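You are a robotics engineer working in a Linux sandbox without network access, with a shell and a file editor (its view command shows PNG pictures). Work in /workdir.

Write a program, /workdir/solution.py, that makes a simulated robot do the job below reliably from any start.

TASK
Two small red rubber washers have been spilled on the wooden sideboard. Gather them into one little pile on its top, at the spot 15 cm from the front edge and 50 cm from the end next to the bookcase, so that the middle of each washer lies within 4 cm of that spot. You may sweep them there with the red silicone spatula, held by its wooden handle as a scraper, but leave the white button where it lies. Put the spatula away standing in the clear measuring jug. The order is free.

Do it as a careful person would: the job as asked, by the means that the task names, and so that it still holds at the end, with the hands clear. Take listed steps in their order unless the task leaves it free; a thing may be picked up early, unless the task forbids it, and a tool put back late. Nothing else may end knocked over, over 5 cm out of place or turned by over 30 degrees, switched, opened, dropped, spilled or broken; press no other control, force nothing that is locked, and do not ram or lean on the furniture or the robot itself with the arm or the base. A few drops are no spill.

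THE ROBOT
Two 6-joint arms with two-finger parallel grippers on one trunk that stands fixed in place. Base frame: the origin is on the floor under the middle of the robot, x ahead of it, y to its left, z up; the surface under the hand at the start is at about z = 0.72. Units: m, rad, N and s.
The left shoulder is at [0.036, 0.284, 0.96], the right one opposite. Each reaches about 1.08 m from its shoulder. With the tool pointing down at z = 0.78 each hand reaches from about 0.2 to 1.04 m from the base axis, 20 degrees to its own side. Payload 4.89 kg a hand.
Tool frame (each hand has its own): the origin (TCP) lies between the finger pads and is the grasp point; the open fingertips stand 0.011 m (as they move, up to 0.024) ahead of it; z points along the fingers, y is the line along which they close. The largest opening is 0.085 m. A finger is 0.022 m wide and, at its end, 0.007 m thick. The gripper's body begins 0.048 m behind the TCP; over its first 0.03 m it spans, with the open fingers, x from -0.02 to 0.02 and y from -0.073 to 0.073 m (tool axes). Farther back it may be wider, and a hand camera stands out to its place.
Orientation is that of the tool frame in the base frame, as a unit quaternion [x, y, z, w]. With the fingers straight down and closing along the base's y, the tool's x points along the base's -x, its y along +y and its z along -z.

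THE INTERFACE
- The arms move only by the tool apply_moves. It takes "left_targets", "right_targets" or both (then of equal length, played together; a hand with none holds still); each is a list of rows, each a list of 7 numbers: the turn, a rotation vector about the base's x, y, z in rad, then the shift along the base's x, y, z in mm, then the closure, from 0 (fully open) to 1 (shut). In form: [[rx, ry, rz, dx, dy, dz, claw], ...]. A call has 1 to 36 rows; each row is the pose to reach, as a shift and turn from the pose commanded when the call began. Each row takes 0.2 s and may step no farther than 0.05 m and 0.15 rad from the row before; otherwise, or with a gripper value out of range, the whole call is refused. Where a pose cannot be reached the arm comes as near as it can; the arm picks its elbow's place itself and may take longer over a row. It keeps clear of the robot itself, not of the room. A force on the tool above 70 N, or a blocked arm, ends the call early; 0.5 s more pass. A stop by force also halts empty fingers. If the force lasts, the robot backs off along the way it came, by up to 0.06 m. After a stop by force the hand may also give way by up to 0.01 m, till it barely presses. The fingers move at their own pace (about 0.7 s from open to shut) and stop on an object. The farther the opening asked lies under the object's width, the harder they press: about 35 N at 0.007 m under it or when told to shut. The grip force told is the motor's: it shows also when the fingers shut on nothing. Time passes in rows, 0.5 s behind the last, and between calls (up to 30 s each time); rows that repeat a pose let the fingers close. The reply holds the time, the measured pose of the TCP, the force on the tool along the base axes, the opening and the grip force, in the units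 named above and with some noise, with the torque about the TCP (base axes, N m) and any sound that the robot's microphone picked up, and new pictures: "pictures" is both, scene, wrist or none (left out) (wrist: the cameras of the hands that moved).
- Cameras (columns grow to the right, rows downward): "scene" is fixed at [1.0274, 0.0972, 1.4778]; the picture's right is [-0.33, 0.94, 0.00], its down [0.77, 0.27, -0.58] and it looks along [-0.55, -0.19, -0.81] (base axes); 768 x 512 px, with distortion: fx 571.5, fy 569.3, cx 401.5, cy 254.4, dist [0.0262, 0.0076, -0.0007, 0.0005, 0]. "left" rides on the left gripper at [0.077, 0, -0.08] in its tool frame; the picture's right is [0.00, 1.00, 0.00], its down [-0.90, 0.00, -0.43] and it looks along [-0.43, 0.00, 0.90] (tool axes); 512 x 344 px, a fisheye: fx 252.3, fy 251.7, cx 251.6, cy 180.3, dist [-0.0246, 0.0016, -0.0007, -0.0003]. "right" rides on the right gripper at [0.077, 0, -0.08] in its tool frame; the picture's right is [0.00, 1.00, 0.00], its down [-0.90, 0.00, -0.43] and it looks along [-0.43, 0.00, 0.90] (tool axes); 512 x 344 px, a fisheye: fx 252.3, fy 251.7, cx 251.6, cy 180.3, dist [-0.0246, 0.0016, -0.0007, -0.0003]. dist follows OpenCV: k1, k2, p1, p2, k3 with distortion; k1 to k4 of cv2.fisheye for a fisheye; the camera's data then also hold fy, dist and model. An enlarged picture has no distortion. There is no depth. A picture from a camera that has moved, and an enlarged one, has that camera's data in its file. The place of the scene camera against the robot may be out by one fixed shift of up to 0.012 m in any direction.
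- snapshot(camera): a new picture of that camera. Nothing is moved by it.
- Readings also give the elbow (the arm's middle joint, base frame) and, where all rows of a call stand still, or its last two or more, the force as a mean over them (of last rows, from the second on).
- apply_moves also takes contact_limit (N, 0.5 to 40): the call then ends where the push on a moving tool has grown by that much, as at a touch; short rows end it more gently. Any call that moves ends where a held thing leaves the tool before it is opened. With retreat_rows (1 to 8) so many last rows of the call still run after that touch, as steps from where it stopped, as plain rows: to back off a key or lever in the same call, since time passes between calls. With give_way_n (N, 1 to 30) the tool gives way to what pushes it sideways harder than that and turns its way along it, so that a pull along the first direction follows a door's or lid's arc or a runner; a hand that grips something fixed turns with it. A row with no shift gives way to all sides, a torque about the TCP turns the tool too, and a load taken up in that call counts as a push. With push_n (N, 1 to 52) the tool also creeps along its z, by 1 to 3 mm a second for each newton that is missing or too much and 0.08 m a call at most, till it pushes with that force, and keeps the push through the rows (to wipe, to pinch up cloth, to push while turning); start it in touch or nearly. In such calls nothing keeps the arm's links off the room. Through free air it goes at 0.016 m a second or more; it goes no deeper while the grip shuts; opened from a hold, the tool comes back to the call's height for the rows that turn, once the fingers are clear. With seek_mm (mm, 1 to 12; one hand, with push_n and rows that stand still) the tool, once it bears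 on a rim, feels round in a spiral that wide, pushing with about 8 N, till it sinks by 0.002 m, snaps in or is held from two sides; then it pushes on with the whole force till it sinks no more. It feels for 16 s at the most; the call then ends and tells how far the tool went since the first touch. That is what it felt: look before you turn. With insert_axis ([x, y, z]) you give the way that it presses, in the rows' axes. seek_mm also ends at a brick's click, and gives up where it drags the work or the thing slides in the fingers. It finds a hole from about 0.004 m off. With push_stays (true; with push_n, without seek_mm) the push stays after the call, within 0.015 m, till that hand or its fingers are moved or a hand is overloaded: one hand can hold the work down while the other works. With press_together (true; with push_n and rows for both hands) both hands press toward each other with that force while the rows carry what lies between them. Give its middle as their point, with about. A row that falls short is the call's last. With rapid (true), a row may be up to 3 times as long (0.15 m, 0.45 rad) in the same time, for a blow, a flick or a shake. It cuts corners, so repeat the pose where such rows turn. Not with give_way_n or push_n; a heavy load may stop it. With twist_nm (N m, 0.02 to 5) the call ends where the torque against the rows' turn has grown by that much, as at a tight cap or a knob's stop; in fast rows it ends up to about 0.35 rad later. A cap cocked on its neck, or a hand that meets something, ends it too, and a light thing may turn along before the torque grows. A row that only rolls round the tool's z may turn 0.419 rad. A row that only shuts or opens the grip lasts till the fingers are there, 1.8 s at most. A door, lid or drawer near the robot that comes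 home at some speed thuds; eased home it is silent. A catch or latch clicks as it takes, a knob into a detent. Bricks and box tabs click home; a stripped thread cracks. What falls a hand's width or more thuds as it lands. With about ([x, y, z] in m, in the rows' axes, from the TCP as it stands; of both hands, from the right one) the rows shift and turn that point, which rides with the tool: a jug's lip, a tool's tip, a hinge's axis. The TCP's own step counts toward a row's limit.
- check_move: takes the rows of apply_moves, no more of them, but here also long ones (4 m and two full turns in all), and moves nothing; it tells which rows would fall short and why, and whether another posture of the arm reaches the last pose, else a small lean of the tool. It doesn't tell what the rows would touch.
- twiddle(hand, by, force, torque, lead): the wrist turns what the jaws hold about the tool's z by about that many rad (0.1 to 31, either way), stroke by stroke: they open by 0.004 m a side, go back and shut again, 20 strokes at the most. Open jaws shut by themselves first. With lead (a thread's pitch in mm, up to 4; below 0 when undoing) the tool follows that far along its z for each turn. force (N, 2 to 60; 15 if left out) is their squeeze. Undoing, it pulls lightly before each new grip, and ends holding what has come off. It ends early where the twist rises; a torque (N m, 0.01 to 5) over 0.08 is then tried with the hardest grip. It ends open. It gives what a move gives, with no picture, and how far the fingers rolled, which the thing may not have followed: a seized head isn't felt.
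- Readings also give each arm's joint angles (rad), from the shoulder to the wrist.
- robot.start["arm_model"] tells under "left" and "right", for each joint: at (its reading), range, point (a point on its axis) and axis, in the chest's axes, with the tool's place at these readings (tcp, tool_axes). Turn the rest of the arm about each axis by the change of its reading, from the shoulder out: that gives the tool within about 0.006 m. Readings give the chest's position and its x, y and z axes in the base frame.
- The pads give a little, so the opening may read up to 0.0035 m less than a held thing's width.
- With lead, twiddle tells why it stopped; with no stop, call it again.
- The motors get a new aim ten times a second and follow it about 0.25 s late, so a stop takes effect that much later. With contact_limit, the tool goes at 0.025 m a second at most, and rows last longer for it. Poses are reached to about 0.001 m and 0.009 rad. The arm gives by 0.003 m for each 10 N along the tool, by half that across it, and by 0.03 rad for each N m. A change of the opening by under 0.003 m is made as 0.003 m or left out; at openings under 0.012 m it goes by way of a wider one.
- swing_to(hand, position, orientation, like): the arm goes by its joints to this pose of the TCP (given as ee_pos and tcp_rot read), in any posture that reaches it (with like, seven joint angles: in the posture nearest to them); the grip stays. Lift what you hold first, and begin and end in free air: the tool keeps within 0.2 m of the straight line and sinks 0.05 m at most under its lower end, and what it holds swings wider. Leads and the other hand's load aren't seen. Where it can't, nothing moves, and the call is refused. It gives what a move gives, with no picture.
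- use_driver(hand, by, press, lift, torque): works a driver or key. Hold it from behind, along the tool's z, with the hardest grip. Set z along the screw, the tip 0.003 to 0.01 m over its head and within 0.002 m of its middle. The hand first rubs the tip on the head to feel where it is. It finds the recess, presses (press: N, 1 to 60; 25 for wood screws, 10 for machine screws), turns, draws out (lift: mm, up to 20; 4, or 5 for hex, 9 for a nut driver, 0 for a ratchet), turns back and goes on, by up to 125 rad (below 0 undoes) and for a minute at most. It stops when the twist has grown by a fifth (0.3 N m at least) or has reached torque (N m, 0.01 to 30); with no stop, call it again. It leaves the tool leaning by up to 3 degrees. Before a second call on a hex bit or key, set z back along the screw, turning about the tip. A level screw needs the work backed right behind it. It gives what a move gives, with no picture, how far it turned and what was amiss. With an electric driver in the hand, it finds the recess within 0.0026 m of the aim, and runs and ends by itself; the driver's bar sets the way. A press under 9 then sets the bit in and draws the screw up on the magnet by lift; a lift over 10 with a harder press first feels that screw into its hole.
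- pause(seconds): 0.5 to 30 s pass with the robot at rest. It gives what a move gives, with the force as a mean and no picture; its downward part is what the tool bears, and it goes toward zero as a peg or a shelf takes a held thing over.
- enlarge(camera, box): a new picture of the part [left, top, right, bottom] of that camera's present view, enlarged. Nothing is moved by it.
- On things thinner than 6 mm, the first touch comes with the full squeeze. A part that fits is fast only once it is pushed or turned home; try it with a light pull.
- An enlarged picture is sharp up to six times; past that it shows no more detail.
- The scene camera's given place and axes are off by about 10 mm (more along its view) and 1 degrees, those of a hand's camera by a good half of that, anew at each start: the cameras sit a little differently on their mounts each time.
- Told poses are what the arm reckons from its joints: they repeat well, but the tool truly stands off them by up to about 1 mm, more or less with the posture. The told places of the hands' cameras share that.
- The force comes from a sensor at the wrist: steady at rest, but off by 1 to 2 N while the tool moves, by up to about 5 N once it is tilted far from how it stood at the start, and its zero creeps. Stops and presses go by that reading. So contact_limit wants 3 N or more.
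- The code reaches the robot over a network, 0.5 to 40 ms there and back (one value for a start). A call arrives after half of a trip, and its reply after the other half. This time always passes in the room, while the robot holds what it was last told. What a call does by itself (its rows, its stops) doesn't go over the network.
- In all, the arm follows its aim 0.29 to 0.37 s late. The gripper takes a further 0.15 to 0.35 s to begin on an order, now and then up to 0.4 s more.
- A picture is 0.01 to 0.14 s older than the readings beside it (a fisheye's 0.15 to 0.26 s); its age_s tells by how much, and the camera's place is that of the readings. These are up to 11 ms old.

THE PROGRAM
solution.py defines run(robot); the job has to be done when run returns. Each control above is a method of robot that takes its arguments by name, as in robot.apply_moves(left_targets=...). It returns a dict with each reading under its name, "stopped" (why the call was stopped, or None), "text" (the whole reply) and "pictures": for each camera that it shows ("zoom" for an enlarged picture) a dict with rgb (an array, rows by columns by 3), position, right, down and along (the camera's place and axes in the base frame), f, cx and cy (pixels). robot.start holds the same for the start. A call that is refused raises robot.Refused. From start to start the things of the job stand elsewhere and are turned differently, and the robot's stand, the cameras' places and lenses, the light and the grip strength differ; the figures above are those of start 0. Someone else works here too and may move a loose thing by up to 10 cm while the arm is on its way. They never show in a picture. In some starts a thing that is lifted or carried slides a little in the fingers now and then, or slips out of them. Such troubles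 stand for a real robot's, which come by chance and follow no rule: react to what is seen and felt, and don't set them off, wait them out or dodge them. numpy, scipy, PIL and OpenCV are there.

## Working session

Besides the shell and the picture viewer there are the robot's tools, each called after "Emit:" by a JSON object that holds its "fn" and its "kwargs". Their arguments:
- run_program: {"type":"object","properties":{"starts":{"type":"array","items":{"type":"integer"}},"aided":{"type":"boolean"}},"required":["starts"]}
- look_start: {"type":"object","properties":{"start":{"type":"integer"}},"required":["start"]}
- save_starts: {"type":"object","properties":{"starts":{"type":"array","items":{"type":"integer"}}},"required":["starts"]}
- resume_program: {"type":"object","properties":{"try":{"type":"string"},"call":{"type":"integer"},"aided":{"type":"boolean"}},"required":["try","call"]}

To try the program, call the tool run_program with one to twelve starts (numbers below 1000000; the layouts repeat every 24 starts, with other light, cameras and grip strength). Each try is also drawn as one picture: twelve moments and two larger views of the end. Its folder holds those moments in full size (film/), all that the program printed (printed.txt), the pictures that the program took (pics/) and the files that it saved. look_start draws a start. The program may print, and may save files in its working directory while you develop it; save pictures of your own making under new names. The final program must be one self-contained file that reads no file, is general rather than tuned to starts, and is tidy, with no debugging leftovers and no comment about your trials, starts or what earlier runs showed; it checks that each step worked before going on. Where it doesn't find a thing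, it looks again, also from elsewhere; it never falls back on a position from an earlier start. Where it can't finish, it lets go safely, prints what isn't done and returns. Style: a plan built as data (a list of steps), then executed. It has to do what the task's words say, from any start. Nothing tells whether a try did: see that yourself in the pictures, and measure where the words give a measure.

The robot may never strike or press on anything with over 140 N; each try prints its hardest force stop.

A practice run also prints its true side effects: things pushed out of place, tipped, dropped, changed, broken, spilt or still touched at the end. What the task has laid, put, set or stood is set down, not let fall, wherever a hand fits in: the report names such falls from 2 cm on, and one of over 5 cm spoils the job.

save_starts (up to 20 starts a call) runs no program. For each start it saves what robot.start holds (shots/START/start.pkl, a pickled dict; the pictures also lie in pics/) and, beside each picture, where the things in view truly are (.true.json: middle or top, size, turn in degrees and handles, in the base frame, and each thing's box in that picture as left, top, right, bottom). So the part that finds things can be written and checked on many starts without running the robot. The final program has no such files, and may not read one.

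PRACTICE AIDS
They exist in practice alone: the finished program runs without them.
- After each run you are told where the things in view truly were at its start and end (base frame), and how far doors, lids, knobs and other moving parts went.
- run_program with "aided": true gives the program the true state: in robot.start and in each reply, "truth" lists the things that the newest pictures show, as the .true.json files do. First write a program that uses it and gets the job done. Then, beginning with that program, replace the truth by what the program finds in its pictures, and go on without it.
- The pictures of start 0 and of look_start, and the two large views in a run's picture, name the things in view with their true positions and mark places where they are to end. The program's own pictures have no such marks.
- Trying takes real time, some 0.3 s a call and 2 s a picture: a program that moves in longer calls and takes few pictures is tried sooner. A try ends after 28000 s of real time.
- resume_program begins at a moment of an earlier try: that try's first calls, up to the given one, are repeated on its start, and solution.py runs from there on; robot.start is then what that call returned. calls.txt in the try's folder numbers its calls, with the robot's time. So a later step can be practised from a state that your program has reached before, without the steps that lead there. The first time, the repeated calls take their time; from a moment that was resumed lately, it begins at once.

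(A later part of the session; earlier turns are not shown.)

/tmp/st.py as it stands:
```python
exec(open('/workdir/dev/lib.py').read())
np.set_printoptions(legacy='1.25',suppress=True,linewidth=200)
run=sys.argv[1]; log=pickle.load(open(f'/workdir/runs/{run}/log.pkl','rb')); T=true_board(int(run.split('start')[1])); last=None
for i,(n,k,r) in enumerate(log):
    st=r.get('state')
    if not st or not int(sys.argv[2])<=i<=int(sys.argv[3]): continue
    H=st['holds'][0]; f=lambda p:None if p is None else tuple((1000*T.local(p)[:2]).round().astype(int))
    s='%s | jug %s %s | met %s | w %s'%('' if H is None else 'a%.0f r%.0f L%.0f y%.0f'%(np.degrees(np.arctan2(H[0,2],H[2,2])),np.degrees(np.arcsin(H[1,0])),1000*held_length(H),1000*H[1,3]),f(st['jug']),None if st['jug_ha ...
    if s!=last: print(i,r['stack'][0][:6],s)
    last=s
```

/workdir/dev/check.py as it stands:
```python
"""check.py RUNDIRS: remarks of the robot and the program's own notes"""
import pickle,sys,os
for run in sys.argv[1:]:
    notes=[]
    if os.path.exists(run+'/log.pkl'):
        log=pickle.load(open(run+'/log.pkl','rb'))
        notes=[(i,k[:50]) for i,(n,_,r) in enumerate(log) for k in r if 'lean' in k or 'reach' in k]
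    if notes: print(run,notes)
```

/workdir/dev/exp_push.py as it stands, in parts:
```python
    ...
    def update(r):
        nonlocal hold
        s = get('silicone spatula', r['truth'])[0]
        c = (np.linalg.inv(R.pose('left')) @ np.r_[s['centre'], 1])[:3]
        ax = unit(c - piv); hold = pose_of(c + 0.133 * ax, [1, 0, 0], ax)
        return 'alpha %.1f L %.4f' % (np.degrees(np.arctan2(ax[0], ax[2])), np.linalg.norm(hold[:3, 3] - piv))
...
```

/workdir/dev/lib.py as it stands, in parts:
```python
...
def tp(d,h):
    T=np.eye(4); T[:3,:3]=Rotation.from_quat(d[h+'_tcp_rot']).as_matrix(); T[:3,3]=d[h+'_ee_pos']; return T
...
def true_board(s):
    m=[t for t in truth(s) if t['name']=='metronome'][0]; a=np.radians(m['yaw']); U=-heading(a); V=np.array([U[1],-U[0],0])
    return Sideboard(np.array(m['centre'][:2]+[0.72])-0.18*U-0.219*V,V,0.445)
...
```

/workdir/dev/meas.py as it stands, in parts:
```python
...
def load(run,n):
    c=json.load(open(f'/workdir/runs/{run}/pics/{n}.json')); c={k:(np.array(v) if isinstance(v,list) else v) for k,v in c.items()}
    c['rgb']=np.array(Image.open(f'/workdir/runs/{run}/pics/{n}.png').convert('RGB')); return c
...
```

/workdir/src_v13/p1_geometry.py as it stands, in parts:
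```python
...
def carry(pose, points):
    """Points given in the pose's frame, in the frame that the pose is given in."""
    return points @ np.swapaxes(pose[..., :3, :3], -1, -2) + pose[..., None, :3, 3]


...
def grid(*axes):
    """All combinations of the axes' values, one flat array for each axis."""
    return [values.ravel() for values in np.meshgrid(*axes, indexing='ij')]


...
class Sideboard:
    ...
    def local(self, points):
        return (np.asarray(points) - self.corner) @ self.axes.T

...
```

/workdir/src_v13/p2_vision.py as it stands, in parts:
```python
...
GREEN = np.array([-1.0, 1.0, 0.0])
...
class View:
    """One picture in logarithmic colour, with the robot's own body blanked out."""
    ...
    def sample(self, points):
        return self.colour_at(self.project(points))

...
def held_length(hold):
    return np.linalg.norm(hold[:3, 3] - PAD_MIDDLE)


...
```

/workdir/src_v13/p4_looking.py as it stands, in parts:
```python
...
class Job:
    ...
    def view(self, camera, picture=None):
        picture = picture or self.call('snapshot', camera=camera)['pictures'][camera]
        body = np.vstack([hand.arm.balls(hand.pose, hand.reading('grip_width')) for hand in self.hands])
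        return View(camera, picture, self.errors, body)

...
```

Emit:
{"fn": "run_program", "kwargs": {"starts": [192,193,194,195,196,197,198,199,200,201,202,203]}}

```text
start 192: the program ran to its end; ended at 221 s after 122 calls; force stops 0; side effects: none; picture: runs/040_start192/film.png
truly, at the start (base frame, m): tap washer middle [0.567, -0.197, 0.722], turned -36.0 degrees; teak sideboard top top [0.971, 0.019, 0.72], turned -135.0 degrees; tap washer middle [0.638, -0.115, 0.722], turned -48.0 degrees; silicone spatula middle [0.798, -0.167, 0.726], turned -122.0 degrees; metronome rod middle [0.486, -0.373, 0.855], turned to 0.0 degrees (shut -32.0, open 32.0); metronome catch middle [0.481, -0.368, 0.782], slid to 0.0 (shut 0.0, open 0.04); metronome middle [0.53, -0.417, 0.825], turned -135.0 degrees; metronome key middle [0.476, -0.471, 0.75], turned to 0.0 degrees (shut 0.0, open 360.0); coat button middle [0.682, -0.378, 0.722], turned 45.0 degrees; measuring jug middle [0.74, -0.011, 0.792], turned 47.0 degrees; top teak sideboard drawer middle [0.551, -0.306, 0.597], slid to 0.0 (shut 0.0, open 0.338)
truly, at the end (base frame, m): tap washer middle [0.696, -0.155, 0.722], turned -33.0 degrees; teak sideboard top top [0.971, 0.019, 0.72], turned -135.0 degrees; tap washer middle [0.699, -0.131, 0.722], turned -51.0 degrees; silicone spatula middle [0.766, -0.003, 0.843], turned -152.0 degrees; book middle [0.338, -0.687, 1.216], turned -135.0 degrees
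truly, parts that move: metronome rod turns from -32 (shut) to 32 (open) degrees: 0 at the start, 0 to 0 on the way, 0 at the end; metronome catch slides from 0 (shut) to 40 (open) mm: 0 at the start, 0 to 0 on the way, 0 at the end; metronome key turns from 0 (shut) to 360 (open) degrees: 0 at the start, 0 to 0 on the way, 0 at the end; top teak sideboard drawer slides from 0 (shut) to 338 (open) mm: 0 at the start, 0 to 0 on the way, 0 at the end; record player tone arm turns from 0 (shut) to 44 (open) degrees: 0 at the start, 0 to 0 on the way, 0 at the end; middle teak sideboard drawer slides from 0 (shut) to 338 (open) mm: 0 at the start, 0 to 0 on the way, 0 at the end; right teak sideboard door turns from 0 (shut) to 108 (open) degrees: 0 at the start, 0 to 0 on the way, 0 at the end
Done: the washers lie at the spot
Done: the spatula stands in the jug
Done: the hands are clear

start 193: the program ran to its end; ended at 248 s after 148 calls; force stops 0; side effects: none; picture: runs/040_start193/film.png
truly, at the start (base frame, m): tap washer middle [0.53, -0.251, 0.722], turned 99.0 degrees; teak sideboard top top [0.971, 0.019, 0.72], turned -135.0 degrees; tap washer middle [0.633, -0.163, 0.722], turned 151.0 degrees; silicone spatula middle [0.784, -0.199, 0.726], turned -150.0 degrees; water jug top [0.769, 0.006, 0.724], turned -125.0 degrees; metronome rod middle [0.486, -0.373, 0.855], turned to 0.0 degrees (shut -32.0, open 32.0); metronome middle [0.53, -0.417, 0.825], turned -135.0 degrees; measuring jug middle [0.761, -0.006, 0.792], turned -125.0 degrees; metronome catch middle [0.481, -0.368, 0.782], slid to 0.0 (shut 0.0, open 0.04); metronome key middle [0.476, -0.471, 0.75], turned to 0.0 degrees (shut 0.0, open 360.0); coat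 button middle [0.645, -0.416, 0.722], turned 45.0 degrees; top teak sideboard drawer middle [0.551, -0.306, 0.597], slid to 0.0 (shut 0.0, open 0.338)
truly, at the end (base frame, m): tap washer middle [0.695, -0.149, 0.722], turned 91.0 degrees; teak sideboard top top [0.971, 0.019, 0.72], turned -135.0 degrees; tap washer middle [0.717, -0.136, 0.722], turned 149.0 degrees; silicone spatula middle [0.735, -0.017, 0.845], turned 28.0 degrees; book middle [0.338, -0.687, 1.216], turned -135.0 degrees
truly, parts that move: metronome rod turns from -32 (shut) to 32 (open) degrees: 0 at the start, 0 to 0 on the way, 0 at the end; metronome catch slides from 0 (shut) to 40 (open) mm: 0 at the start, 0 to 0 on the way, 0 at the end; metronome key turns from 0 (shut) to 360 (open) degrees: 0 at the start, 0 to 0 on the way, 0 at the end; top teak sideboard drawer slides from 0 (shut) to 338 (open) mm: 0 at the start, 0 to 0 on the way, 0 at the end; record player tone arm turns from 0 (shut) to 44 (open) degrees: 0 at the start, 0 to 0 on the way, 0 at the end; middle teak sideboard drawer slides from 0 (shut) to 338 (open) mm: 0 at the start, 0 to 0 on the way, 0 at the end; right teak sideboard door turns from 0 (shut) to 108 (open) degrees: 0 at the start, 0 to 0 on the way, 0 at the end
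Done: the washers lie at the spot
Done: the spatula stands in the jug
Done: the hands are clear

start 194: the program ran to its end; ended at 378 s after 225 calls; force stops 0; side effects: none; picture: runs/040_start194/film.png
truly, at the start (base frame, m): tap washer middle [0.529, -0.255, 0.722], turned 114.0 degrees; teak sideboard top top [0.971, 0.019, 0.72], turned -135.0 degrees; tap washer middle [0.807, 0.046, 0.722], turned 88.0 degrees; silicone spatula middle [0.822, -0.18, 0.726], turned -123.0 degrees; water jug top [1.039, 0.155, 0.724], turned -86.0 degrees; metronome rod middle [0.486, -0.373, 0.855], turned to 0.0 degrees (shut -32.0, open 32.0); metronome catch middle [0.481, -0.368, 0.782], slid to 0.0 (shut 0.0, open 0.04); metronome middle [0.53, -0.417, 0.825], turned -135.0 degrees; coat button middle [0.696, -0.365, 0.722], turned 45.0 degrees; metronome key middle [0.476, -0.471, 0.75], turned to 0.0 degrees (shut 0.0, open 360.0); top teak sideboard drawer middle [0.551, -0.306, 0.597], slid to 0.0 (shut 0.0, open 0.338)
truly, at the end (base frame, m): tap washer middle [0.693, -0.16, 0.722], turned 142.0 degrees; teak sideboard top top [0.971, 0.019, 0.72], turned -135.0 degrees; tap washer middle [0.709, -0.132, 0.722], turned 66.0 degrees; silicone spatula middle [1.001, 0.144, 0.843], turned 13.0 degrees; book middle [0.338, -0.687, 1.216], turned -135.0 degrees
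truly, parts that move: metronome rod turns from -32 (shut) to 32 (open) degrees: 0 at the start, 0 to 0 on the way, 0 at the end; metronome catch slides from 0 (shut) to 40 (open) mm: 0 at the start, 0 to 0 on the way, 0 at the end; metronome key turns from 0 (shut) to 360 (open) degrees: 0 at the start, 0 to 0 on the way, 0 at the end; top teak sideboard drawer slides from 0 (shut) to 338 (open) mm: 0 at the start, 0 to 0 on the way, 0 at the end; record player tone arm turns from 0 (shut) to 44 (open) degrees: 0 at the start, 0 to 0 on the way, 0 at the end; middle teak sideboard drawer slides from 0 (shut) to 338 (open) mm: 0 at the start, 0 to 0 on the way, 0 at the end; right teak sideboard door turns from 0 (shut) to 108 (open) degrees: 0 at the start, 0 to 0 on the way, 0 at the end
Trying to sweep the washers together at the spot: the spatula slipped out of the fingers.
Trying to take the spatula by its handle: the spatula slipped out of the fingers.
Done: the washers lie at the spot
Done: the spatula stands in the jug
Done: the hands are clear

start 195: the program ran to its end; ended at 301 s after 183 calls; force stops 0; side effects: none; picture: runs/040_start195/film.png
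truly, at the start (base frame, m): tap washer middle [0.364, -0.415, 0.722], turned -102.0 degrees; teak sideboard top top [0.971, 0.019, 0.72], turned -135.0 degrees; tap washer middle [0.626, -0.173, 0.722], turned -67.0 degrees; silicone spatula middle [0.737, -0.072, 0.726], turned 133.0 degrees; water jug top [1.051, 0.141, 0.724], turned -151.0 degrees; metronome rod middle [0.486, -0.373, 0.855], turned to 0.0 degrees (shut -32.0, open 32.0); metronome middle [0.53, -0.417, 0.825], turned -135.0 degrees; metronome catch middle [0.481, -0.368, 0.782], slid to 0.0 (shut 0.0, open 0.04); coat button middle [0.667, -0.393, 0.722], turned 45.0 degrees; metronome key middle [0.476, -0.471, 0.75], turned to 0.0 degrees (shut 0.0, open 360.0); top teak sideboard drawer middle [0.551, -0.306, 0.597], slid to 0.0 (shut 0.0, open 0.338)
truly, at the end (base frame, m): tap washer middle [0.691, -0.145, 0.722], turned -153.0 degrees; teak sideboard top top [0.971, 0.019, 0.72], turned -135.0 degrees; tap washer middle [0.712, -0.133, 0.722], turned -49.0 degrees; silicone spatula middle [1.012, 0.144, 0.843], turned 1.0 degrees; book middle [0.338, -0.687, 1.216], turned -135.0 degrees
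truly, parts that move: metronome rod turns from -32 (shut) to 32 (open) degrees: 0 at the start, 0 to 0 on the way, 0 at the end; metronome catch slides from 0 (shut) to 40 (open) mm: 0 at the start, 0 to 0 on the way, 0 at the end; metronome key turns from 0 (shut) to 360 (open) degrees: 0 at the start, 0 to 0 on the way, 0 at the end; top teak sideboard drawer slides from 0 (shut) to 338 (open) mm: 0 at the start, 0 to 0 on the way, 0 at the end; record player tone arm turns from 0 (shut) to 44 (open) degrees: 0 at the start, 0 to 0 on the way, 0 at the end; right teak sideboard door turns from 0 (shut) to 108 (open) degrees: 0 at the start, 0 to 0 on the way, 0 at the end; middle teak sideboard drawer slides from 0 (shut) to 338 (open) mm: 0 at the start, 0 to 0 on the way, 0 at the end
Trying to take the spatula by its handle: the spatula slipped out of the fingers.
Done: the washers lie at the spot
Done: the spatula stands in the jug
Done: the hands are clear

start 196: the program ran to its end; ended at 421 s after 231 calls; force stops 0; side effects: none; picture: runs/040_start196/film.png
truly, at the start (base frame, m): tap washer middle [0.56, -0.209, 0.722], turned 129.0 degrees; teak sideboard top top [0.971, 0.019, 0.72], turned -135.0 degrees; tap washer middle [0.756, 0.015, 0.722], turned -46.0 degrees; silicone spatula middle [0.919, -0.095, 0.726], turned -166.0 degrees; water jug top [1.0, 0.229, 0.724], turned 86.0 degrees; metronome rod middle [0.486, -0.373, 0.855], turned to 0.0 degrees (shut -32.0, open 32.0); metronome catch middle [0.481, -0.368, 0.782], slid to 0.0 (shut 0.0, open 0.04); metronome middle [0.53, -0.417, 0.825], turned -135.0 degrees; metronome key middle [0.476, -0.471, 0.75], turned to 0.0 degrees (shut 0.0, open 360.0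); coat button middle [0.803, -0.257, 0.722], turned 45.0 degrees; top teak sideboard drawer middle [0.551, -0.306, 0.597], slid to 0.0 (shut 0.0, open 0.338); measuring jug middle [1.001, 0.244, 0.792], turned 86.0 degrees
truly, at the end (base frame, m): tap washer middle [0.696, -0.151, 0.722], turned 141.0 degrees; teak sideboard top top [0.971, 0.019, 0.72], turned -135.0 degrees; tap washer middle [0.721, -0.13, 0.722], turned -49.0 degrees; silicone spatula middle [0.978, 0.201, 0.844], turned 44.0 degrees; water jug top [1.004, 0.232, 0.724], turned 92.0 degrees; book middle [0.338, -0.687, 1.216], turned -135.0 degrees
truly, parts that move: metronome rod turns from -32 (shut) to 32 (open) degrees: 0 at the start, 0 to 0 on the way, 0 at the end; metronome catch slides from 0 (shut) to 40 (open) mm: 0 at the start, 0 to 0 on the way, 0 at the end; metronome key turns from 0 (shut) to 360 (open) degrees: 0 at the start, 0 to 0 on the way, 0 at the end; top teak sideboard drawer slides from 0 (shut) to 338 (open) mm: 0 at the start, 0 to 0 on the way, 0 at the end; record player tone arm turns from 0 (shut) to 44 (open) degrees: 0 at the start, 0 to 0 on the way, 0 at the end; right teak sideboard door turns from 0 (shut) to 108 (open) degrees: 0 at the start, 0 to 0 on the way, 0 at the end; middle teak sideboard drawer slides from 0 (shut) to 338 (open) mm: 0 at the start, 0 to 0 on the way, 0 at the end
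Trying to take the spatula by its handle: the spatula slipped out of the fingers.
Trying to stand the spatula in the jug: the spatula slipped out of the fingers.
Trying to stand the spatula in the jug: the blade did not come to the floor of the jug.
Trying to stand the spatula in the jug: the blade did not come to the floor of the jug.
Trying to stand the spatula in the jug: the spatula slipped out of the fingers.
Done: the washers lie at the spot
Done: the spatula stands in the jug
Done: the hands are clear

start 197: the program ran to its end; ended at 271 s after 160 calls; force stops 0; side effects: none; picture: runs/040_start197/film.png
truly, at the start (base frame, m): tap washer middle [0.358, -0.393, 0.722], turned 2.0 degrees; teak sideboard top top [0.935, -0.016, 0.72], turned -135.0 degrees; tap washer middle [0.568, -0.188, 0.722], turned 105.0 degrees; silicone spatula middle [0.773, -0.107, 0.726], turned 112.0 degrees; water jug top [0.906, 0.023, 0.724], turned 106.0 degrees; metronome rod middle [0.451, -0.409, 0.855], turned to 0.0 degrees (shut -32.0, open 32.0); metronome middle [0.495, -0.453, 0.825], turned -135.0 degrees; metronome catch middle [0.445, -0.403, 0.782], slid to 0.0 (shut 0.0, open 0.04); metronome key middle [0.441, -0.507, 0.75], turned to 0.0 degrees (shut 0.0, open 360.0); coat button middle [0.625, -0.436, 0.722], turned 45.0 degrees; measuring jug middle [0.902, 0.037, 0.792], turned 106.0 degrees
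truly, at the end (base frame, m): tap washer middle [0.661, -0.189, 0.722], turned -63.0 degrees; teak sideboard top top [0.935, -0.016, 0.72], turned -135.0 degrees; tap washer middle [0.679, -0.173, 0.722], turned 100.0 degrees; silicone spatula middle [0.867, 0.017, 0.843], turned 7.0 degrees; water jug top [0.906, 0.023, 0.724], turned 106.0 degrees
truly, parts that move: metronome rod turns from -32 (shut) to 32 (open) degrees: 0 at the start, 0 to 0 on the way, 0 at the end; metronome catch slides from 0 (shut) to 40 (open) mm: 0 at the start, 0 to 0 on the way, 0 at the end; metronome key turns from 0 (shut) to 360 (open) degrees: 0 at the start, 0 to 0 on the way, 0 at the end; record player tone arm turns from 0 (shut) to 44 (open) degrees: 0 at the start, 0 to 0 on the way, 0 at the end; top teak sideboard drawer slides from 0 (shut) to 338 (open) mm: 0 at the start, 0 to 0 on the way, 0 at the end; right teak sideboard door turns from 0 (shut) to 108 (open) degrees: 0 at the start, 0 to 0 on the way, 0 at the end
Done: the washers lie at the spot
Done: the spatula stands in the jug
Done: the hands are clear

start 198: the program ran to its end; ended at 214 s after 117 calls; force stops 0; side effects: none; picture: runs/040_start198/film.png
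truly, at the start (base frame, m): tap washer middle [0.624, -0.161, 0.722], turned 22.0 degrees; tap washer middle [0.678, -0.098, 0.722], turned 41.0 degrees; silicone spatula middle [0.931, -0.086, 0.726], turned 106.0 degrees; water jug top [1.004, 0.171, 0.724], turned 102.0 degrees; metronome rod middle [0.522, -0.338, 0.855], turned to 0.0 degrees (shut -32.0, open 32.0); metronome middle [0.566, -0.382, 0.825], turned -135.0 degrees; metronome catch middle [0.516, -0.332, 0.782], slid to 0.0 (shut 0.0, open 0.04); metronome key middle [0.512, -0.436, 0.75], turned to 0.0 degrees (shut 0.0, open 360.0); coat button middle [0.737, -0.323, 0.722], turned 45.0 degrees; measuring jug middle [1.001, 0.185, 0.792], turned 102.0 degrees; top teak sideboard drawer middle [0.587, -0.271, 0.597], slid to 0.0 (shut 0.0, open 0.338)
truly, at the end (base frame, m): tap washer middle [0.731, -0.123, 0.722], turned 20.0 degrees; teak sideboard top top [1.006, 0.054, 0.72], turned -135.0 degrees; tap washer middle [0.751, -0.1, 0.722], turned 58.0 degrees; silicone spatula middle [0.965, 0.162, 0.843], turned 16.0 degrees; water jug top [1.004, 0.171, 0.724], turned 102.0 degrees; book middle [0.374, -0.651, 1.216], turned -135.0 degrees; book middle [0.364, -0.675, 1.215], turned -135.0 degrees; book middle [0.346, -0.685, 1.219], turned -135.0 degrees
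truly, parts that move: metronome rod turns from -32 (shut) to 32 (open) degrees: 0 at the start, 0 to 0 on the way, 0 at the end; metronome catch slides from 0 (shut) to 40 (open) mm: 0 at the start, 0 to 0 on the way, 0 at the end; metronome key turns from 0 (shut) to 360 (open) degrees: 0 at the start, 0 to 0 on the way, 0 at the end; top teak sideboard drawer slides from 0 (shut) to 338 (open) mm: 0 at the start, 0 to 0 on the way, 0 at the end; record player tone arm turns from 0 (shut) to 44 (open) degrees: 0 at the start, 0 to 0 on the way, 0 at the end; right teak sideboard door turns from 0 (shut) to 108 (open) degrees: 0 at the start, 0 to 0 on the way, 0 at the end; middle teak sideboard drawer slides from 0 (shut) to 338 (open) mm: 0 at the start, 0 to 0 on the way, 0 at the end
Done: the washers lie at the spot
Done: the spatula stands in the jug
Done: the hands are clear

start 199: the program ran to its end; ended at 257 s after 135 calls; force stops 0; side effects: none; picture: runs/040_start199/film.png
truly, at the start (base frame, m): tap washer middle [0.63, -0.131, 0.722], turned 75.0 degrees; teak sideboard top top [1.006, 0.054, 0.72], turned -135.0 degrees; tap washer middle [0.699, -0.082, 0.722], turned 163.0 degrees; silicone spatula middle [0.87, -0.096, 0.726], turned 39.0 degrees; water jug top [0.815, 0.097, 0.724], turned -65.0 degrees; metronome rod middle [0.522, -0.338, 0.855], turned to 0.0 degrees (shut -32.0, open 32.0); metronome middle [0.566, -0.382, 0.825], turned -135.0 degrees; coat button middle [0.74, -0.32, 0.722], turned 45.0 degrees; metronome catch middle [0.516, -0.332, 0.782], slid to 0.0 (shut 0.0, open 0.04); measuring jug middle [0.821, 0.083, 0.792], turned -65.0 degrees; top teak sideboard drawer middle [0.587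, -0.271, 0.597], slid to 0.0 (shut 0.0, open 0.338)
truly, at the end (base frame, m): tap washer middle [0.727, -0.117, 0.722], turned 81.0 degrees; teak sideboard top top [1.006, 0.054, 0.72], turned -135.0 degrees; tap washer middle [0.756, -0.1, 0.722], turned 165.0 degrees; silicone spatula middle [0.86, 0.102, 0.849], turned -172.0 degrees; book middle [0.374, -0.651, 1.216], turned -135.0 degrees; book middle [0.364, -0.675, 1.215], turned -135.0 degrees; book middle [0.346, -0.685, 1.219], turned -135.0 degrees
truly, parts that move: metronome rod turns from -32 (shut) to 32 (open) degrees: 0 at the start, 0 to 0 on the way, 0 at the end; metronome catch slides from 0 (shut) to 40 (open) mm: 0 at the start, 0 to 0 on the way, 0 at the end; top teak sideboard drawer slides from 0 (shut) to 338 (open) mm: 0 at the start, 0 to 0 on the way, 0 at the end; record player tone arm turns from 0 (shut) to 44 (open) degrees: 0 at the start, 0 to 0 on the way, 0 at the end; metronome key turns from 0 (shut) to 360 (open) degrees: 0 at the start, 0 to 0 on the way, 0 at the end; right teak sideboard door turns from 0 (shut) to 108 (open) degrees: 0 at the start, 0 to 0 on the way, 0 at the end; middle teak sideboard drawer slides from 0 (shut) to 338 (open) mm: 0 at the start, 0 to 0 on the way, 0 at the end
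Trying to take the spatula by its handle: the spatula slipped out of the fingers.
Trying to sweep the washers together at the spot: the spatula slipped out of the fingers.
Done: the washers lie at the spot
Done: the spatula stands in the jug
Done: the hands are clear

start 200: the program ran to its end; ended at 366 s after 217 calls; force stops 0; side effects: none; picture: runs/040_start200/film.png
truly, at the start (base frame, m): tap washer middle [0.598, -0.163, 0.722], turned -91.0 degrees; teak sideboard top top [0.971, 0.019, 0.72], turned -135.0 degrees; tap washer middle [0.746, -0.043, 0.722], turned -69.0 degrees; silicone spatula middle [1.021, 0.037, 0.726], turned 152.0 degrees; water jug top [1.054, 0.223, 0.724], turned 129.0 degrees; metronome rod middle [0.486, -0.373, 0.855], turned to 0.0 degrees (shut -32.0, open 32.0); metronome middle [0.53, -0.417, 0.825], turned -135.0 degrees; metronome catch middle [0.481, -0.368, 0.782], slid to 0.0 (shut 0.0, open 0.04); coat button middle [0.784, -0.277, 0.722], turned 45.0 degrees; top teak sideboard drawer middle [0.551, -0.306, 0.597], slid to 0.0 (shut 0.0, open 0.338)
truly, at the end (base frame, m): tap washer middle [0.696, -0.151, 0.722], turned -92.0 degrees; teak sideboard top top [0.971, 0.019, 0.72], turned -135.0 degrees; tap washer middle [0.726, -0.132, 0.722], turned -66.0 degrees; silicone spatula middle [1.01, 0.208, 0.85], turned 18.0 degrees; water jug top [1.054, 0.223, 0.724], turned 129.0 degrees; book middle [0.338, -0.687, 1.216], turned -135.0 degrees
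truly, parts that move: metronome rod turns from -32 (shut) to 32 (open) degrees: 0 at the start, 0 to 0 on the way, 0 at the end; metronome catch slides from 0 (shut) to 40 (open) mm: 0 at the start, 0 to 0 on the way, 0 at the end; top teak sideboard drawer slides from 0 (shut) to 338 (open) mm: 0 at the start, 0 to 0 on the way, 0 at the end; record player tone arm turns from 0 (shut) to 44 (open) degrees: 0 at the start, 0 to 0 on the way, 0 at the end; right teak sideboard door turns from 0 (shut) to 108 (open) degrees: 0 at the start, 0 to 0 on the way, 0 at the end; metronome key turns from 0 (shut) to 360 (open) degrees: 0 at the start, 0 to 0 on the way, 0 at the end; record player platter turns from 0 (shut) to 360 (open) degrees: 0 at the start, 0 to 0 on the way, 0 at the end
Trying to take the spatula by its handle: the spatula slipped out of the fingers.
Trying to take the spatula by its handle: the spatula slipped out of the fingers.
Trying to sweep the washers together at the spot: the spatula slipped out of the fingers.
Trying to take the spatula by its handle: the spatula slipped out of the fingers.
Trying to take the spatula by its handle: the spatula slipped out of the fingers.
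Trying to sweep the washers together at the spot: the blade did not find the top where it should be.
Done: the washers lie at the spot
Done: the spatula stands in the jug
Done: the hands are clear

start 201: the program ran to its end; ended at 212 s after 116 calls; force stops 0; side effects: none; picture: runs/040_start201/film.png
truly, at the start (base frame, m): tap washer middle [0.568, -0.223, 0.722], turned -143.0 degrees; teak sideboard top top [0.971, 0.019, 0.72], turned -135.0 degrees; tap washer middle [0.661, -0.114, 0.722], turned -45.0 degrees; silicone spatula middle [0.89, -0.106, 0.726], turned 119.0 degrees; water jug top [1.058, 0.117, 0.724], turned -109.0 degrees; metronome rod middle [0.486, -0.373, 0.855], turned to 0.0 degrees (shut -32.0, open 32.0); metronome middle [0.53, -0.417, 0.825], turned -135.0 degrees; metronome catch middle [0.481, -0.368, 0.782], slid to 0.0 (shut 0.0, open 0.04); metronome key middle [0.476, -0.471, 0.75], turned to 0.0 degrees (shut 0.0, open 360.0); coat button middle [0.786, -0.275, 0.722], turned 45.0 degrees; top teak sideboard drawer middle [0.551, -0.306, 0.597], slid to 0.0 (shut 0.0, open 0.338)
truly, at the end (base frame, m): tap washer middle [0.702, -0.158, 0.722], turned -157.0 degrees; teak sideboard top top [0.971, 0.019, 0.72], turned -135.0 degrees; tap washer middle [0.715, -0.13, 0.722], turned -30.0 degrees; silicone spatula middle [1.019, 0.108, 0.843], turned 11.0 degrees; book middle [0.338, -0.687, 1.216], turned -135.0 degrees
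truly, parts that move: metronome rod turns from -32 (shut) to 32 (open) degrees: 0 at the start, 0 to 0 on the way, 0 at the end; metronome catch slides from 0 (shut) to 40 (open) mm: 0 at the start, 0 to 0 on the way, 0 at the end; metronome key turns from 0 (shut) to 360 (open) degrees: 0 at the start, 0 to 0 on the way, 0 at the end; top teak sideboard drawer slides from 0 (shut) to 338 (open) mm: 0 at the start, 0 to 0 on the way, 0 at the end; record player tone arm turns from 0 (shut) to 44 (open) degrees: 0 at the start, 0 to 0 on the way, 0 at the end; right teak sideboard door turns from 0 (shut) to 108 (open) degrees: 0 at the start, 0 to 0 on the way, 0 at the end
Done: the washers lie at the spot
Done: the spatula stands in the jug
Done: the hands are clear

start 202: the program ran to its end; ended at 198 s after 107 calls; force stops 0; side effects: none; picture: runs/040_start202/film.png
truly, at the start (base frame, m): tap washer middle [0.629, -0.149, 0.722], turned 45.0 degrees; teak sideboard top top [1.006, 0.054, 0.72], turned -135.0 degrees; tap washer middle [0.733, -0.06, 0.722], turned -97.0 degrees; silicone spatula middle [1.002, 0.003, 0.726], turned -123.0 degrees; water jug top [1.069, 0.295, 0.724], turned -55.0 degrees; metronome rod middle [0.522, -0.338, 0.855], turned to 0.0 degrees (shut -32.0, open 32.0); coat button middle [0.827, -0.234, 0.722], turned 45.0 degrees; metronome middle [0.566, -0.382, 0.825], turned -135.0 degrees; metronome catch middle [0.516, -0.332, 0.782], slid to 0.0 (shut 0.0, open 0.04); top teak sideboard drawer middle [0.587, -0.271, 0.597], slid to 0.0 (shut 0.0, open 0.338); measuring jug middle [1.077, 0.283, 0.792], turned -55.0 degrees
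truly, at the end (base frame, m): tap washer middle [0.727, -0.118, 0.722], turned 50.0 degrees; teak sideboard top top [1.006, 0.054, 0.72], turned -135.0 degrees; tap washer middle [0.75, -0.102, 0.722], turned -82.0 degrees; silicone spatula middle [1.032, 0.28, 0.843], turned 22.0 degrees; book middle [0.374, -0.651, 1.216], turned -135.0 degrees; book middle [0.364, -0.675, 1.215], turned -135.0 degrees; book middle [0.346, -0.685, 1.219], turned -135.0 degrees
truly, parts that move: metronome rod turns from -32 (shut) to 32 (open) degrees: 0 at the start, 0 to 0 on the way, 0 at the end; metronome catch slides from 0 (shut) to 40 (open) mm: 0 at the start, 0 to 0 on the way, 0 at the end; top teak sideboard drawer slides from 0 (shut) to 338 (open) mm: 0 at the start, 0 to 0 on the way, 0 at the end; metronome key turns from 0 (shut) to 360 (open) degrees: 0 at the start, 0 to 0 on the way, 0 at the end; record player tone arm turns from 0 (shut) to 44 (open) degrees: 0 at the start, 0 to 0 on the way, 0 at the end; right teak sideboard door turns from 0 (shut) to 108 (open) degrees: 0 at the start, 0 to 0 on the way, 0 at the end; record player platter turns from 0 (shut) to 360 (open) degrees: 0 at the start, 0 to 0 on the way, 0 at the end
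Done: the washers lie at the spot
Done: the spatula stands in the jug
Done: the hands are clear

start 203: the program ran to its end; ended at 480 s after 258 calls; force stops 0; side effects: none; picture: runs/040_start203/film.png
truly, at the start (base frame, m): tap washer middle [0.624, -0.18, 0.722], turned 98.0 degrees; teak sideboard top top [0.971, 0.019, 0.72], turned -135.0 degrees; tap washer middle [0.756, -0.059, 0.722], turned 1.0 degrees; silicone spatula middle [0.977, 0.044, 0.726], turned 47.0 degrees; water jug top [0.97, 0.233, 0.724], turned 55.0 degrees; metronome rod middle [0.486, -0.373, 0.855], turned to 0.0 degrees (shut -32.0, open 32.0); metronome middle [0.53, -0.417, 0.825], turned -135.0 degrees; metronome catch middle [0.481, -0.368, 0.782], slid to 0.0 (shut 0.0, open 0.04); coat button middle [0.778, -0.283, 0.722], turned 45.0 degrees; measuring jug middle [0.979, 0.245, 0.792], turned 55.0 degrees; top teak sideboard drawer middle [0.551, -0.306, 0.597], slid to 0.0 (shut 0.0, open 0.338)
truly, at the end (base frame, m): tap washer middle [0.697, -0.148, 0.722], turned 78.0 degrees; teak sideboard top top [0.971, 0.019, 0.72], turned -135.0 degrees; tap washer middle [0.712, -0.129, 0.722], turned -3.0 degrees; silicone spatula middle [0.942, 0.197, 0.84], turned 51.0 degrees; water jug top [0.97, 0.233, 0.724], turned 55.0 degrees; book middle [0.338, -0.687, 1.216], turned -135.0 degrees
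truly, parts that move: metronome rod turns from -32 (shut) to 32 (open) degrees: 0 at the start, 0 to 0 on the way, 0 at the end; metronome catch slides from 0 (shut) to 40 (open) mm: 0 at the start, 0 to 0 on the way, 0 at the end; top teak sideboard drawer slides from 0 (shut) to 338 (open) mm: 0 at the start, 0 to 0 on the way, 0 at the end; record player tone arm turns from 0 (shut) to 44 (open) degrees: 0 at the start, 0 to 0 on the way, 0 at the end; right teak sideboard door turns from 0 (shut) to 108 (open) degrees: 0 at the start, 0 to 0 on the way, 0 at the end; middle teak sideboard drawer slides from 0 (shut) to 338 (open) mm: 0 at the start, 0 to 0 on the way, 0 at the end; metronome key turns from 0 (shut) to 360 (open) degrees: 0 at the start, 0 to 0 on the way, 0 at the end
Trying to stand the spatula in the jug: the spatula slipped out of the fingers.
Trying to take the spatula by its handle: the spatula slipped out of the fingers.
Trying to stand the spatula in the jug: the spatula slipped out of the fingers.
Trying to sweep the washers together at the spot: the spatula slipped out of the fingers.
Trying to stand the spatula in the jug: the spatula slipped out of the fingers.
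Done: the washers lie at the spot
Done: the spatula stands in the jug
Done: the hands are clear
```

```bash
cd /workdir; python3 dev/check.py runs/040_*; python3 dev/show.py 040_start196 150 231 | grep -v " l $" | grep -n "stand_in" | cut -c1-140; python3 /tmp/st.py 040_start196 150 231 | grep stand_ | cut -c1-70; python3 - <<'E'
exec(open('/workdir/dev/lib.py').read())
T=true_board(196); print(T.local([1.0,.229,.72]),T.local([1.004,.232,.72]))
E
```

```text
16:169 stand_in_>confirm><genexpr>>look_at>travel l t274 [791   4 124] tip[793 230 122] w16 F3 
17:172 stand_in_>travel l t283 [715 111 318] tip[778 109 100] w18 F3 
18:173 stand_in_>travel l t286 [887  99 382] tip[966  94 169] w18 F4 
19:174 stand_in_ l t293 [904  99 251] tip[985  94  40] w18 F4 stopped in row
20:177 stand_in_ l t297 [888 100 382] tip[908 100 157] w18 F3 
21:178 stand_in_>confirm><genexpr>>look_at>travel l t301 [842 147 275] tip[859 156  50] w18 F2 
22:181 stand_in_>travel l t306 [898  81 381] tip[977  96 170] w18 F4 
23:182 stand_in_ l t313 [915  84 244] tip[994 100  33] w18 F4 stopped in row
24:185 stand_in_ l t318 [898  79 381] tip[978  92 170] w18 F3 
25:186 stand_in_>confirm><genexpr>>look_at>travel l t326 [556 161 219] tip[451 272  52] w28 F32 
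44:213 stand_in_>confirm><genexpr>>look_at>travel l t379 [854 -24 201] tip[853 202 200] w16 F3 
45:216 stand_in_>travel l t386 [848 178 265] tip[849 256  53] w16 F1 
46:217 stand_in_>travel l t394 [876  71 382] tip[954  66 169] w16 F3 
47:218 stand_in_>travel l t395 [893 100 382] tip[972  95 170] w16 F3 
48:219 stand_in_ l t403 [913 100 227] tip[992  95  15] w18 F3 
49:220 stand_in_ l t406 [913  98 215] tip[993  95   3] w18 F3 stopped in row
50:223 stand_in_>open_to l t408 [912  98 216]  w46 F5 
51:224 stand_in_ l t411 [840  98 283]  w46 F3 
52:225 stand_in_>confirm><genexpr>>look_at>travel l t413 [840  97 323]  w46 F3 
172 stand_ a27 r1 L222 y-0 | jug (967, 95) 90 | met (178, 220) | w [(4
177 stand_ a43 r-0 L222 y-1 | jug (976, 96) 90 | met (178, 220) | w [(
181 stand_ a44 r0 L222 y-0 | jug (976, 96) 90 | met (178, 220) | w [(4
185 stand_ a43 r6 L222 y3 | jug (976, 96) 90 | met (178, 220) | w [(48
216 stand_ a27 r-5 L222 y5 | jug (972, 96) 90 | met (178, 220) | w [(4
223 stand_  | jug (972, 95) 90 | met (178, 220) | w [(484, 149), (516,
[0.96913117 0.09454921 0.        ] [0.97408092 0.09525631 0.        ]
```

```bash
cd /workdir && python3 dev/show.py 040_start196 169 196 80| cut -c1-170; cat dev/sheet.py | head -20; python3 dev/sheet.py 040_start196 170 175 176 179 183 184
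```

```text
169 stand_in_>confirm><genexpr>>look_at>travel l t274 [791   4 124] tip[793 230 122] w16 F3 
170 stand_in_>confirm><genexpr>>look_at>look l 
172 stand_in_>travel l t283 [715 111 318] tip[778 109 100] w18 F3 
173 stand_in_>travel l t286 [887  99 382] tip[966  94 169] w18 F4 
174 stand_in_ l t293 [904  99 251] tip[985  94  40] w18 F4 stopped in row 31 (left hand): the force on the tool changed by as much as was a
175 stand_in_>look l 
177 stand_in_ l t297 [888 100 382] tip[908 100 157] w18 F3 
178 stand_in_>confirm><genexpr>>look_at>travel l t301 [842 147 275] tip[859 156  50] w18 F2 
179 stand_in_>confirm><genexpr>>look_at>look l 
181 stand_in_>travel l t306 [898  81 381] tip[977  96 170] w18 F4 
182 stand_in_ l t313 [915  84 244] tip[994 100  33] w18 F4 stopped in row 33 (left hand): the force on the tool changed by as much as was a
183 stand_in_>look l 
185 stand_in_ l t318 [898  79 381] tip[978  92 170] w18 F3 
186 stand_in_>confirm><genexpr>>look_at>travel l t326 [556 161 219] tip[451 272  52] w28 F32 
187 recover>open_to l t327 [558 158 198]  w46 F1 
188 search>go_to_out>travel l t332 [293 -58 330]  w46 F1 
189 search>look l 
191 take_spat>pick_up>travel l t339 [509 219 127]  w46 F2 
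192 take_spat>pick_up>look l 
194 take_spat>pick_up l t341 [507 220  57]  w46 F1 
195 take_spat>pick_up l t344 [508 220  27]  w46 F1 
196 take_spat>pick_up>open_to l t346 [508 220  27]  w16 F1 
"""sheet.py RUN CALLS: the logged pictures of these calls side by side in /tmp/a.png"""
import pickle,sys,cv2,numpy as np
log=pickle.load(open(f'/workdir/runs/{sys.argv[1]}/log.pkl','rb')); ims=[]
for i in sys.argv[2:]:
    p=next(iter(log[int(i)][2]['pictures'].values())); im=cv2.resize(cv2.imdecode(p['rgb'],1)[...,::-1],(512,344)).copy(); cv2.putText(im,i,(5,20),0,.7,(0,255,255),2); ims.append(im)
while len(ims)%3: ims.append(0*ims[0])
cv2.imwrite('/tmp/a.png',np.vstack([np.hstack(ims[i:i+3]) for i in range(0,len(ims),3)]))
```

View /tmp/a.png

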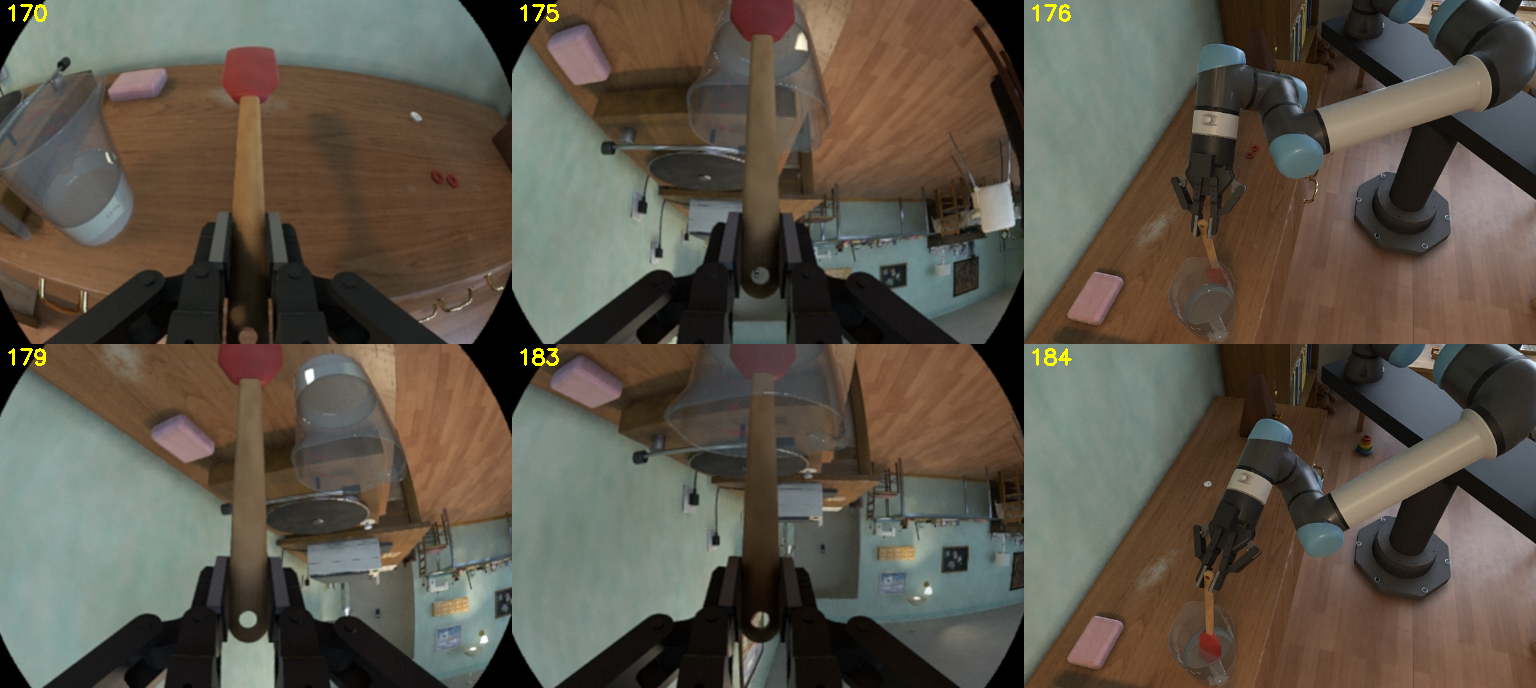

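```bash
cd /workdir && python3 - <<'E'
exec(open('/workdir/dev/lib.py').read())
np.set_printoptions(legacy='1.25',suppress=True,linewidth=200,precision=3)
big=[];n=0;jug=[];F=[]
for f in sorted(glob.glob('runs/03[4-7]*/log.pkl')+glob.glob('runs/040*/log.pkl')):
    log=pickle.load(open(f,'rb')); d={}; last=None
    for i,(nm,k,r) in enumerate(log):
        d.update(r)
        if nm!='apply_moves' or 'left_targets' not in k: continue
        H=r['state']['holds'][0]
        if np.linalg.norm(d['left_force'])>12: F.append((f[9:17],i,r['stack'][-2][:8],round(np.linalg.norm(d['left_force']))))
        if H is None or not r['stopped'] or 'force' not in r['stopped']: continue
        h=round(1000*((tp(d,'left')@H)[2,3]-.72))
        if 'set_blade_down' in r['stack']:
            n+=1
            if abs(h)>5: big.append((f[14:17],i,h))
        elif r['stack']==['stand_in_jug','move']: jug.append(h if h<10 else (f[14:17],h))
print(n,big); print(jug); print(F)
E
```

```text
266 [('157', 75, -8), ('168', 93, -6), ('170', 152, -7), ('178', 64, -7), ('183', 42, 8), ('191', 139, 8), ('200', 106, 22), ('203', 207, -13)]
[1, 5, 4, ('147', 13), 5, 5, 3, 4, 4, 4, 9, -5, -8, 4, -7, ('160', 15), 3, 0, ('164', 13), ('165', 11), 4, 5, ('169', 10), 4, 3, 4, 4, 7, 5, 6, 4, 5, 4, 4, 7, 5, 7, 7, 4, 4, 2, 4, 6, 7, 4, 4, 5, 0, ('196', 40), ('196', 33), 3, 4, 3, 8, 5, 3, 4, 3]
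[('start196', 186, 'travel', 32)]
```

```bash
cd /workdir && cat > /tmp/hole.py <<'E'
exec(open('/workdir/dev/lib.py').read())
np.set_printoptions(legacy='1.25',suppress=True,linewidth=200,precision=2)
def hole(view,tool,H):
    slide,aside=grid(np.arange(-.02,.045,.001),np.arange(-.004,.0041,.0005))
    c=np.column_stack([.004+0*slide,aside,slide-.255])[:,None]; a=np.linspace(0,2*np.pi,16,endpoint=False); circ=np.column_stack([0*a,np.cos(a),np.sin(a)])
    inner,outer=(view.sample(carry(tool@H,(c+r*circ).reshape(-1,3)).reshape(len(slide),16,3)) for r in (.0012,.0046))
    mi,mo=inner.mean(1),outer.mean(1)
    sc=np.linalg.norm(mi-mo,axis=-1)/(np.linalg.norm(outer-mo[:,None],axis=-1).mean(1)+.1)*(mo@GREEN<-.15)
    sc=np.nan_to_num(sc); i=sc.argmax(); return slide[i],aside[i],sc[i]
rows=[]
for f in sys.argv[1:]:
    log=pickle.load(open(f+'/log.pkl','rb')); d={}
    for i,(n,k,r) in enumerate(log):
        d.update(r)
        if n!='snapshot' or k['camera']!='left' or r['state']['holds'][0] is None or i+3>=len(log): continue
        H=log[i+2][2]['state']['holds'][0]
        if H is None or H[2,2]<.65: continue
        p=dict(r['pictures']['left']); p['rgb']=cv2.imdecode(p['rgb'],1); T=tp(d,'left')
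        v=View('left',p,r['state']['errors'],np.zeros((0,4))); s,a,sc=hole(v,T,H); truth_=np.nan
        n2,k2,r2=log[i+2]
        if 'set_blade_down' in r2['stack'] and 'force' in (r2['stopped'] or ''): truth_=(tp(r2,'left')@H)[2,3]-.72
        rows.append((int(f.split('start')[1]),i,1000*held_length(H),np.degrees(np.arctan2(H[0,2],H[2,2])),1000*s,1000*a,sc,1000*truth_))
pickle.dump(rows,open('/tmp/hole_%d.pkl'%rows[0][0],'wb'))
E
export OMP_NUM_THREADS=1; rm -f /tmp/hole_*.pkl; (python3 /tmp/hole.py runs/040_* runs/036_* & python3 /tmp/hole.py runs/037_* runs/035_*; wait); python3 - <<'E'
import pickle,glob,numpy as np
np.set_printoptions(suppress=True,linewidth=200,precision=1)
R=np.vstack([pickle.load(open(f,'rb')) for f in glob.glob('/tmp/hole_*.pkl')]); print(len(R))
for lo,hi in((0,1),(1,1.5),(1.5,2),(2,3),(3,5),(5,99)):
    r=R[(R[:,6]>=lo)&(R[:,6]<hi)]; t=r[np.isfinite(r[:,7])]
    if len(r): print(lo,hi,len(r),'slide',np.percentile(r[:,4],(0,5,50,95,100)),'err',np.percentile(t[:,4]-t[:,7],(0,10,50,90,100)) if len(t) else '')
print(R[(np.abs(R[:,7])>5)|((R[:,0]==196)&(R[:,1]>165)&(R[:,1]<186))])
E
```

```text
1299
0 1 265 slide [-20.    5.2  23.   41.   44. ] err [-18.7  10.5  29.   39.7  44.1]
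1 1.5 547 slide [-8.  -2.  15.  38.7 44. ] err [-9.   3.6 18.1 38.4 42.6]
1.5 2 141 slide [-12.  -9.  -1.  30.  42.] err [-4.9 -4.4 -0.6 13.7 30.6]
2 3 139 slide [-12.  -7.  -4.  -1.   6.] err [-6.6 -5.7 -4.  -0.5  5.6]
3 5 121 slide [-9. -6. -4. -1. 24.] err [-7.7 -4.8 -3.2 -1.8 -1.4]
5 99 86 slide [-6. -5. -3. -1. 23.] err [-8.2 -6.3 -3.3 -2.6 -1.7]
[[196.  170.  222.   26.9   5.   -1.5   3.4   nan]
 [196.  175.  222.   42.9  24.    0.    4.    nan]
 [196.  179.  222.   43.6  44.    4.    0.5   nan]
 [196.  183.  222.   42.9  23.   -0.5   5.5   nan]
 [200.  104.  222.   26.4  14.    1.5   4.6  21.7]
 [203.   71.  221.   33.5   8.    0.    1.6  -5.1]
 [203.  205.  222.3  16.7  30.   -4.    1.2 -12.6]
 [168.   91.  224.1  24.8  16.    1.    1.1  -5.9]
 [170.  150.  229.7  -0.3  -7.    4.    1.6  -7.1]
 [178.   62.  215.4  24.   15.    0.5   1.1  -6.5]
 [183.   40.  222.   16.2   0.    2.    6.2   8.2]
 [191.  137.  223.3  24.1   2.   -0.5   1.2   7.6]
 [157.   73.  224.2  27.7  12.    0.    1.3  -7.9]]
```

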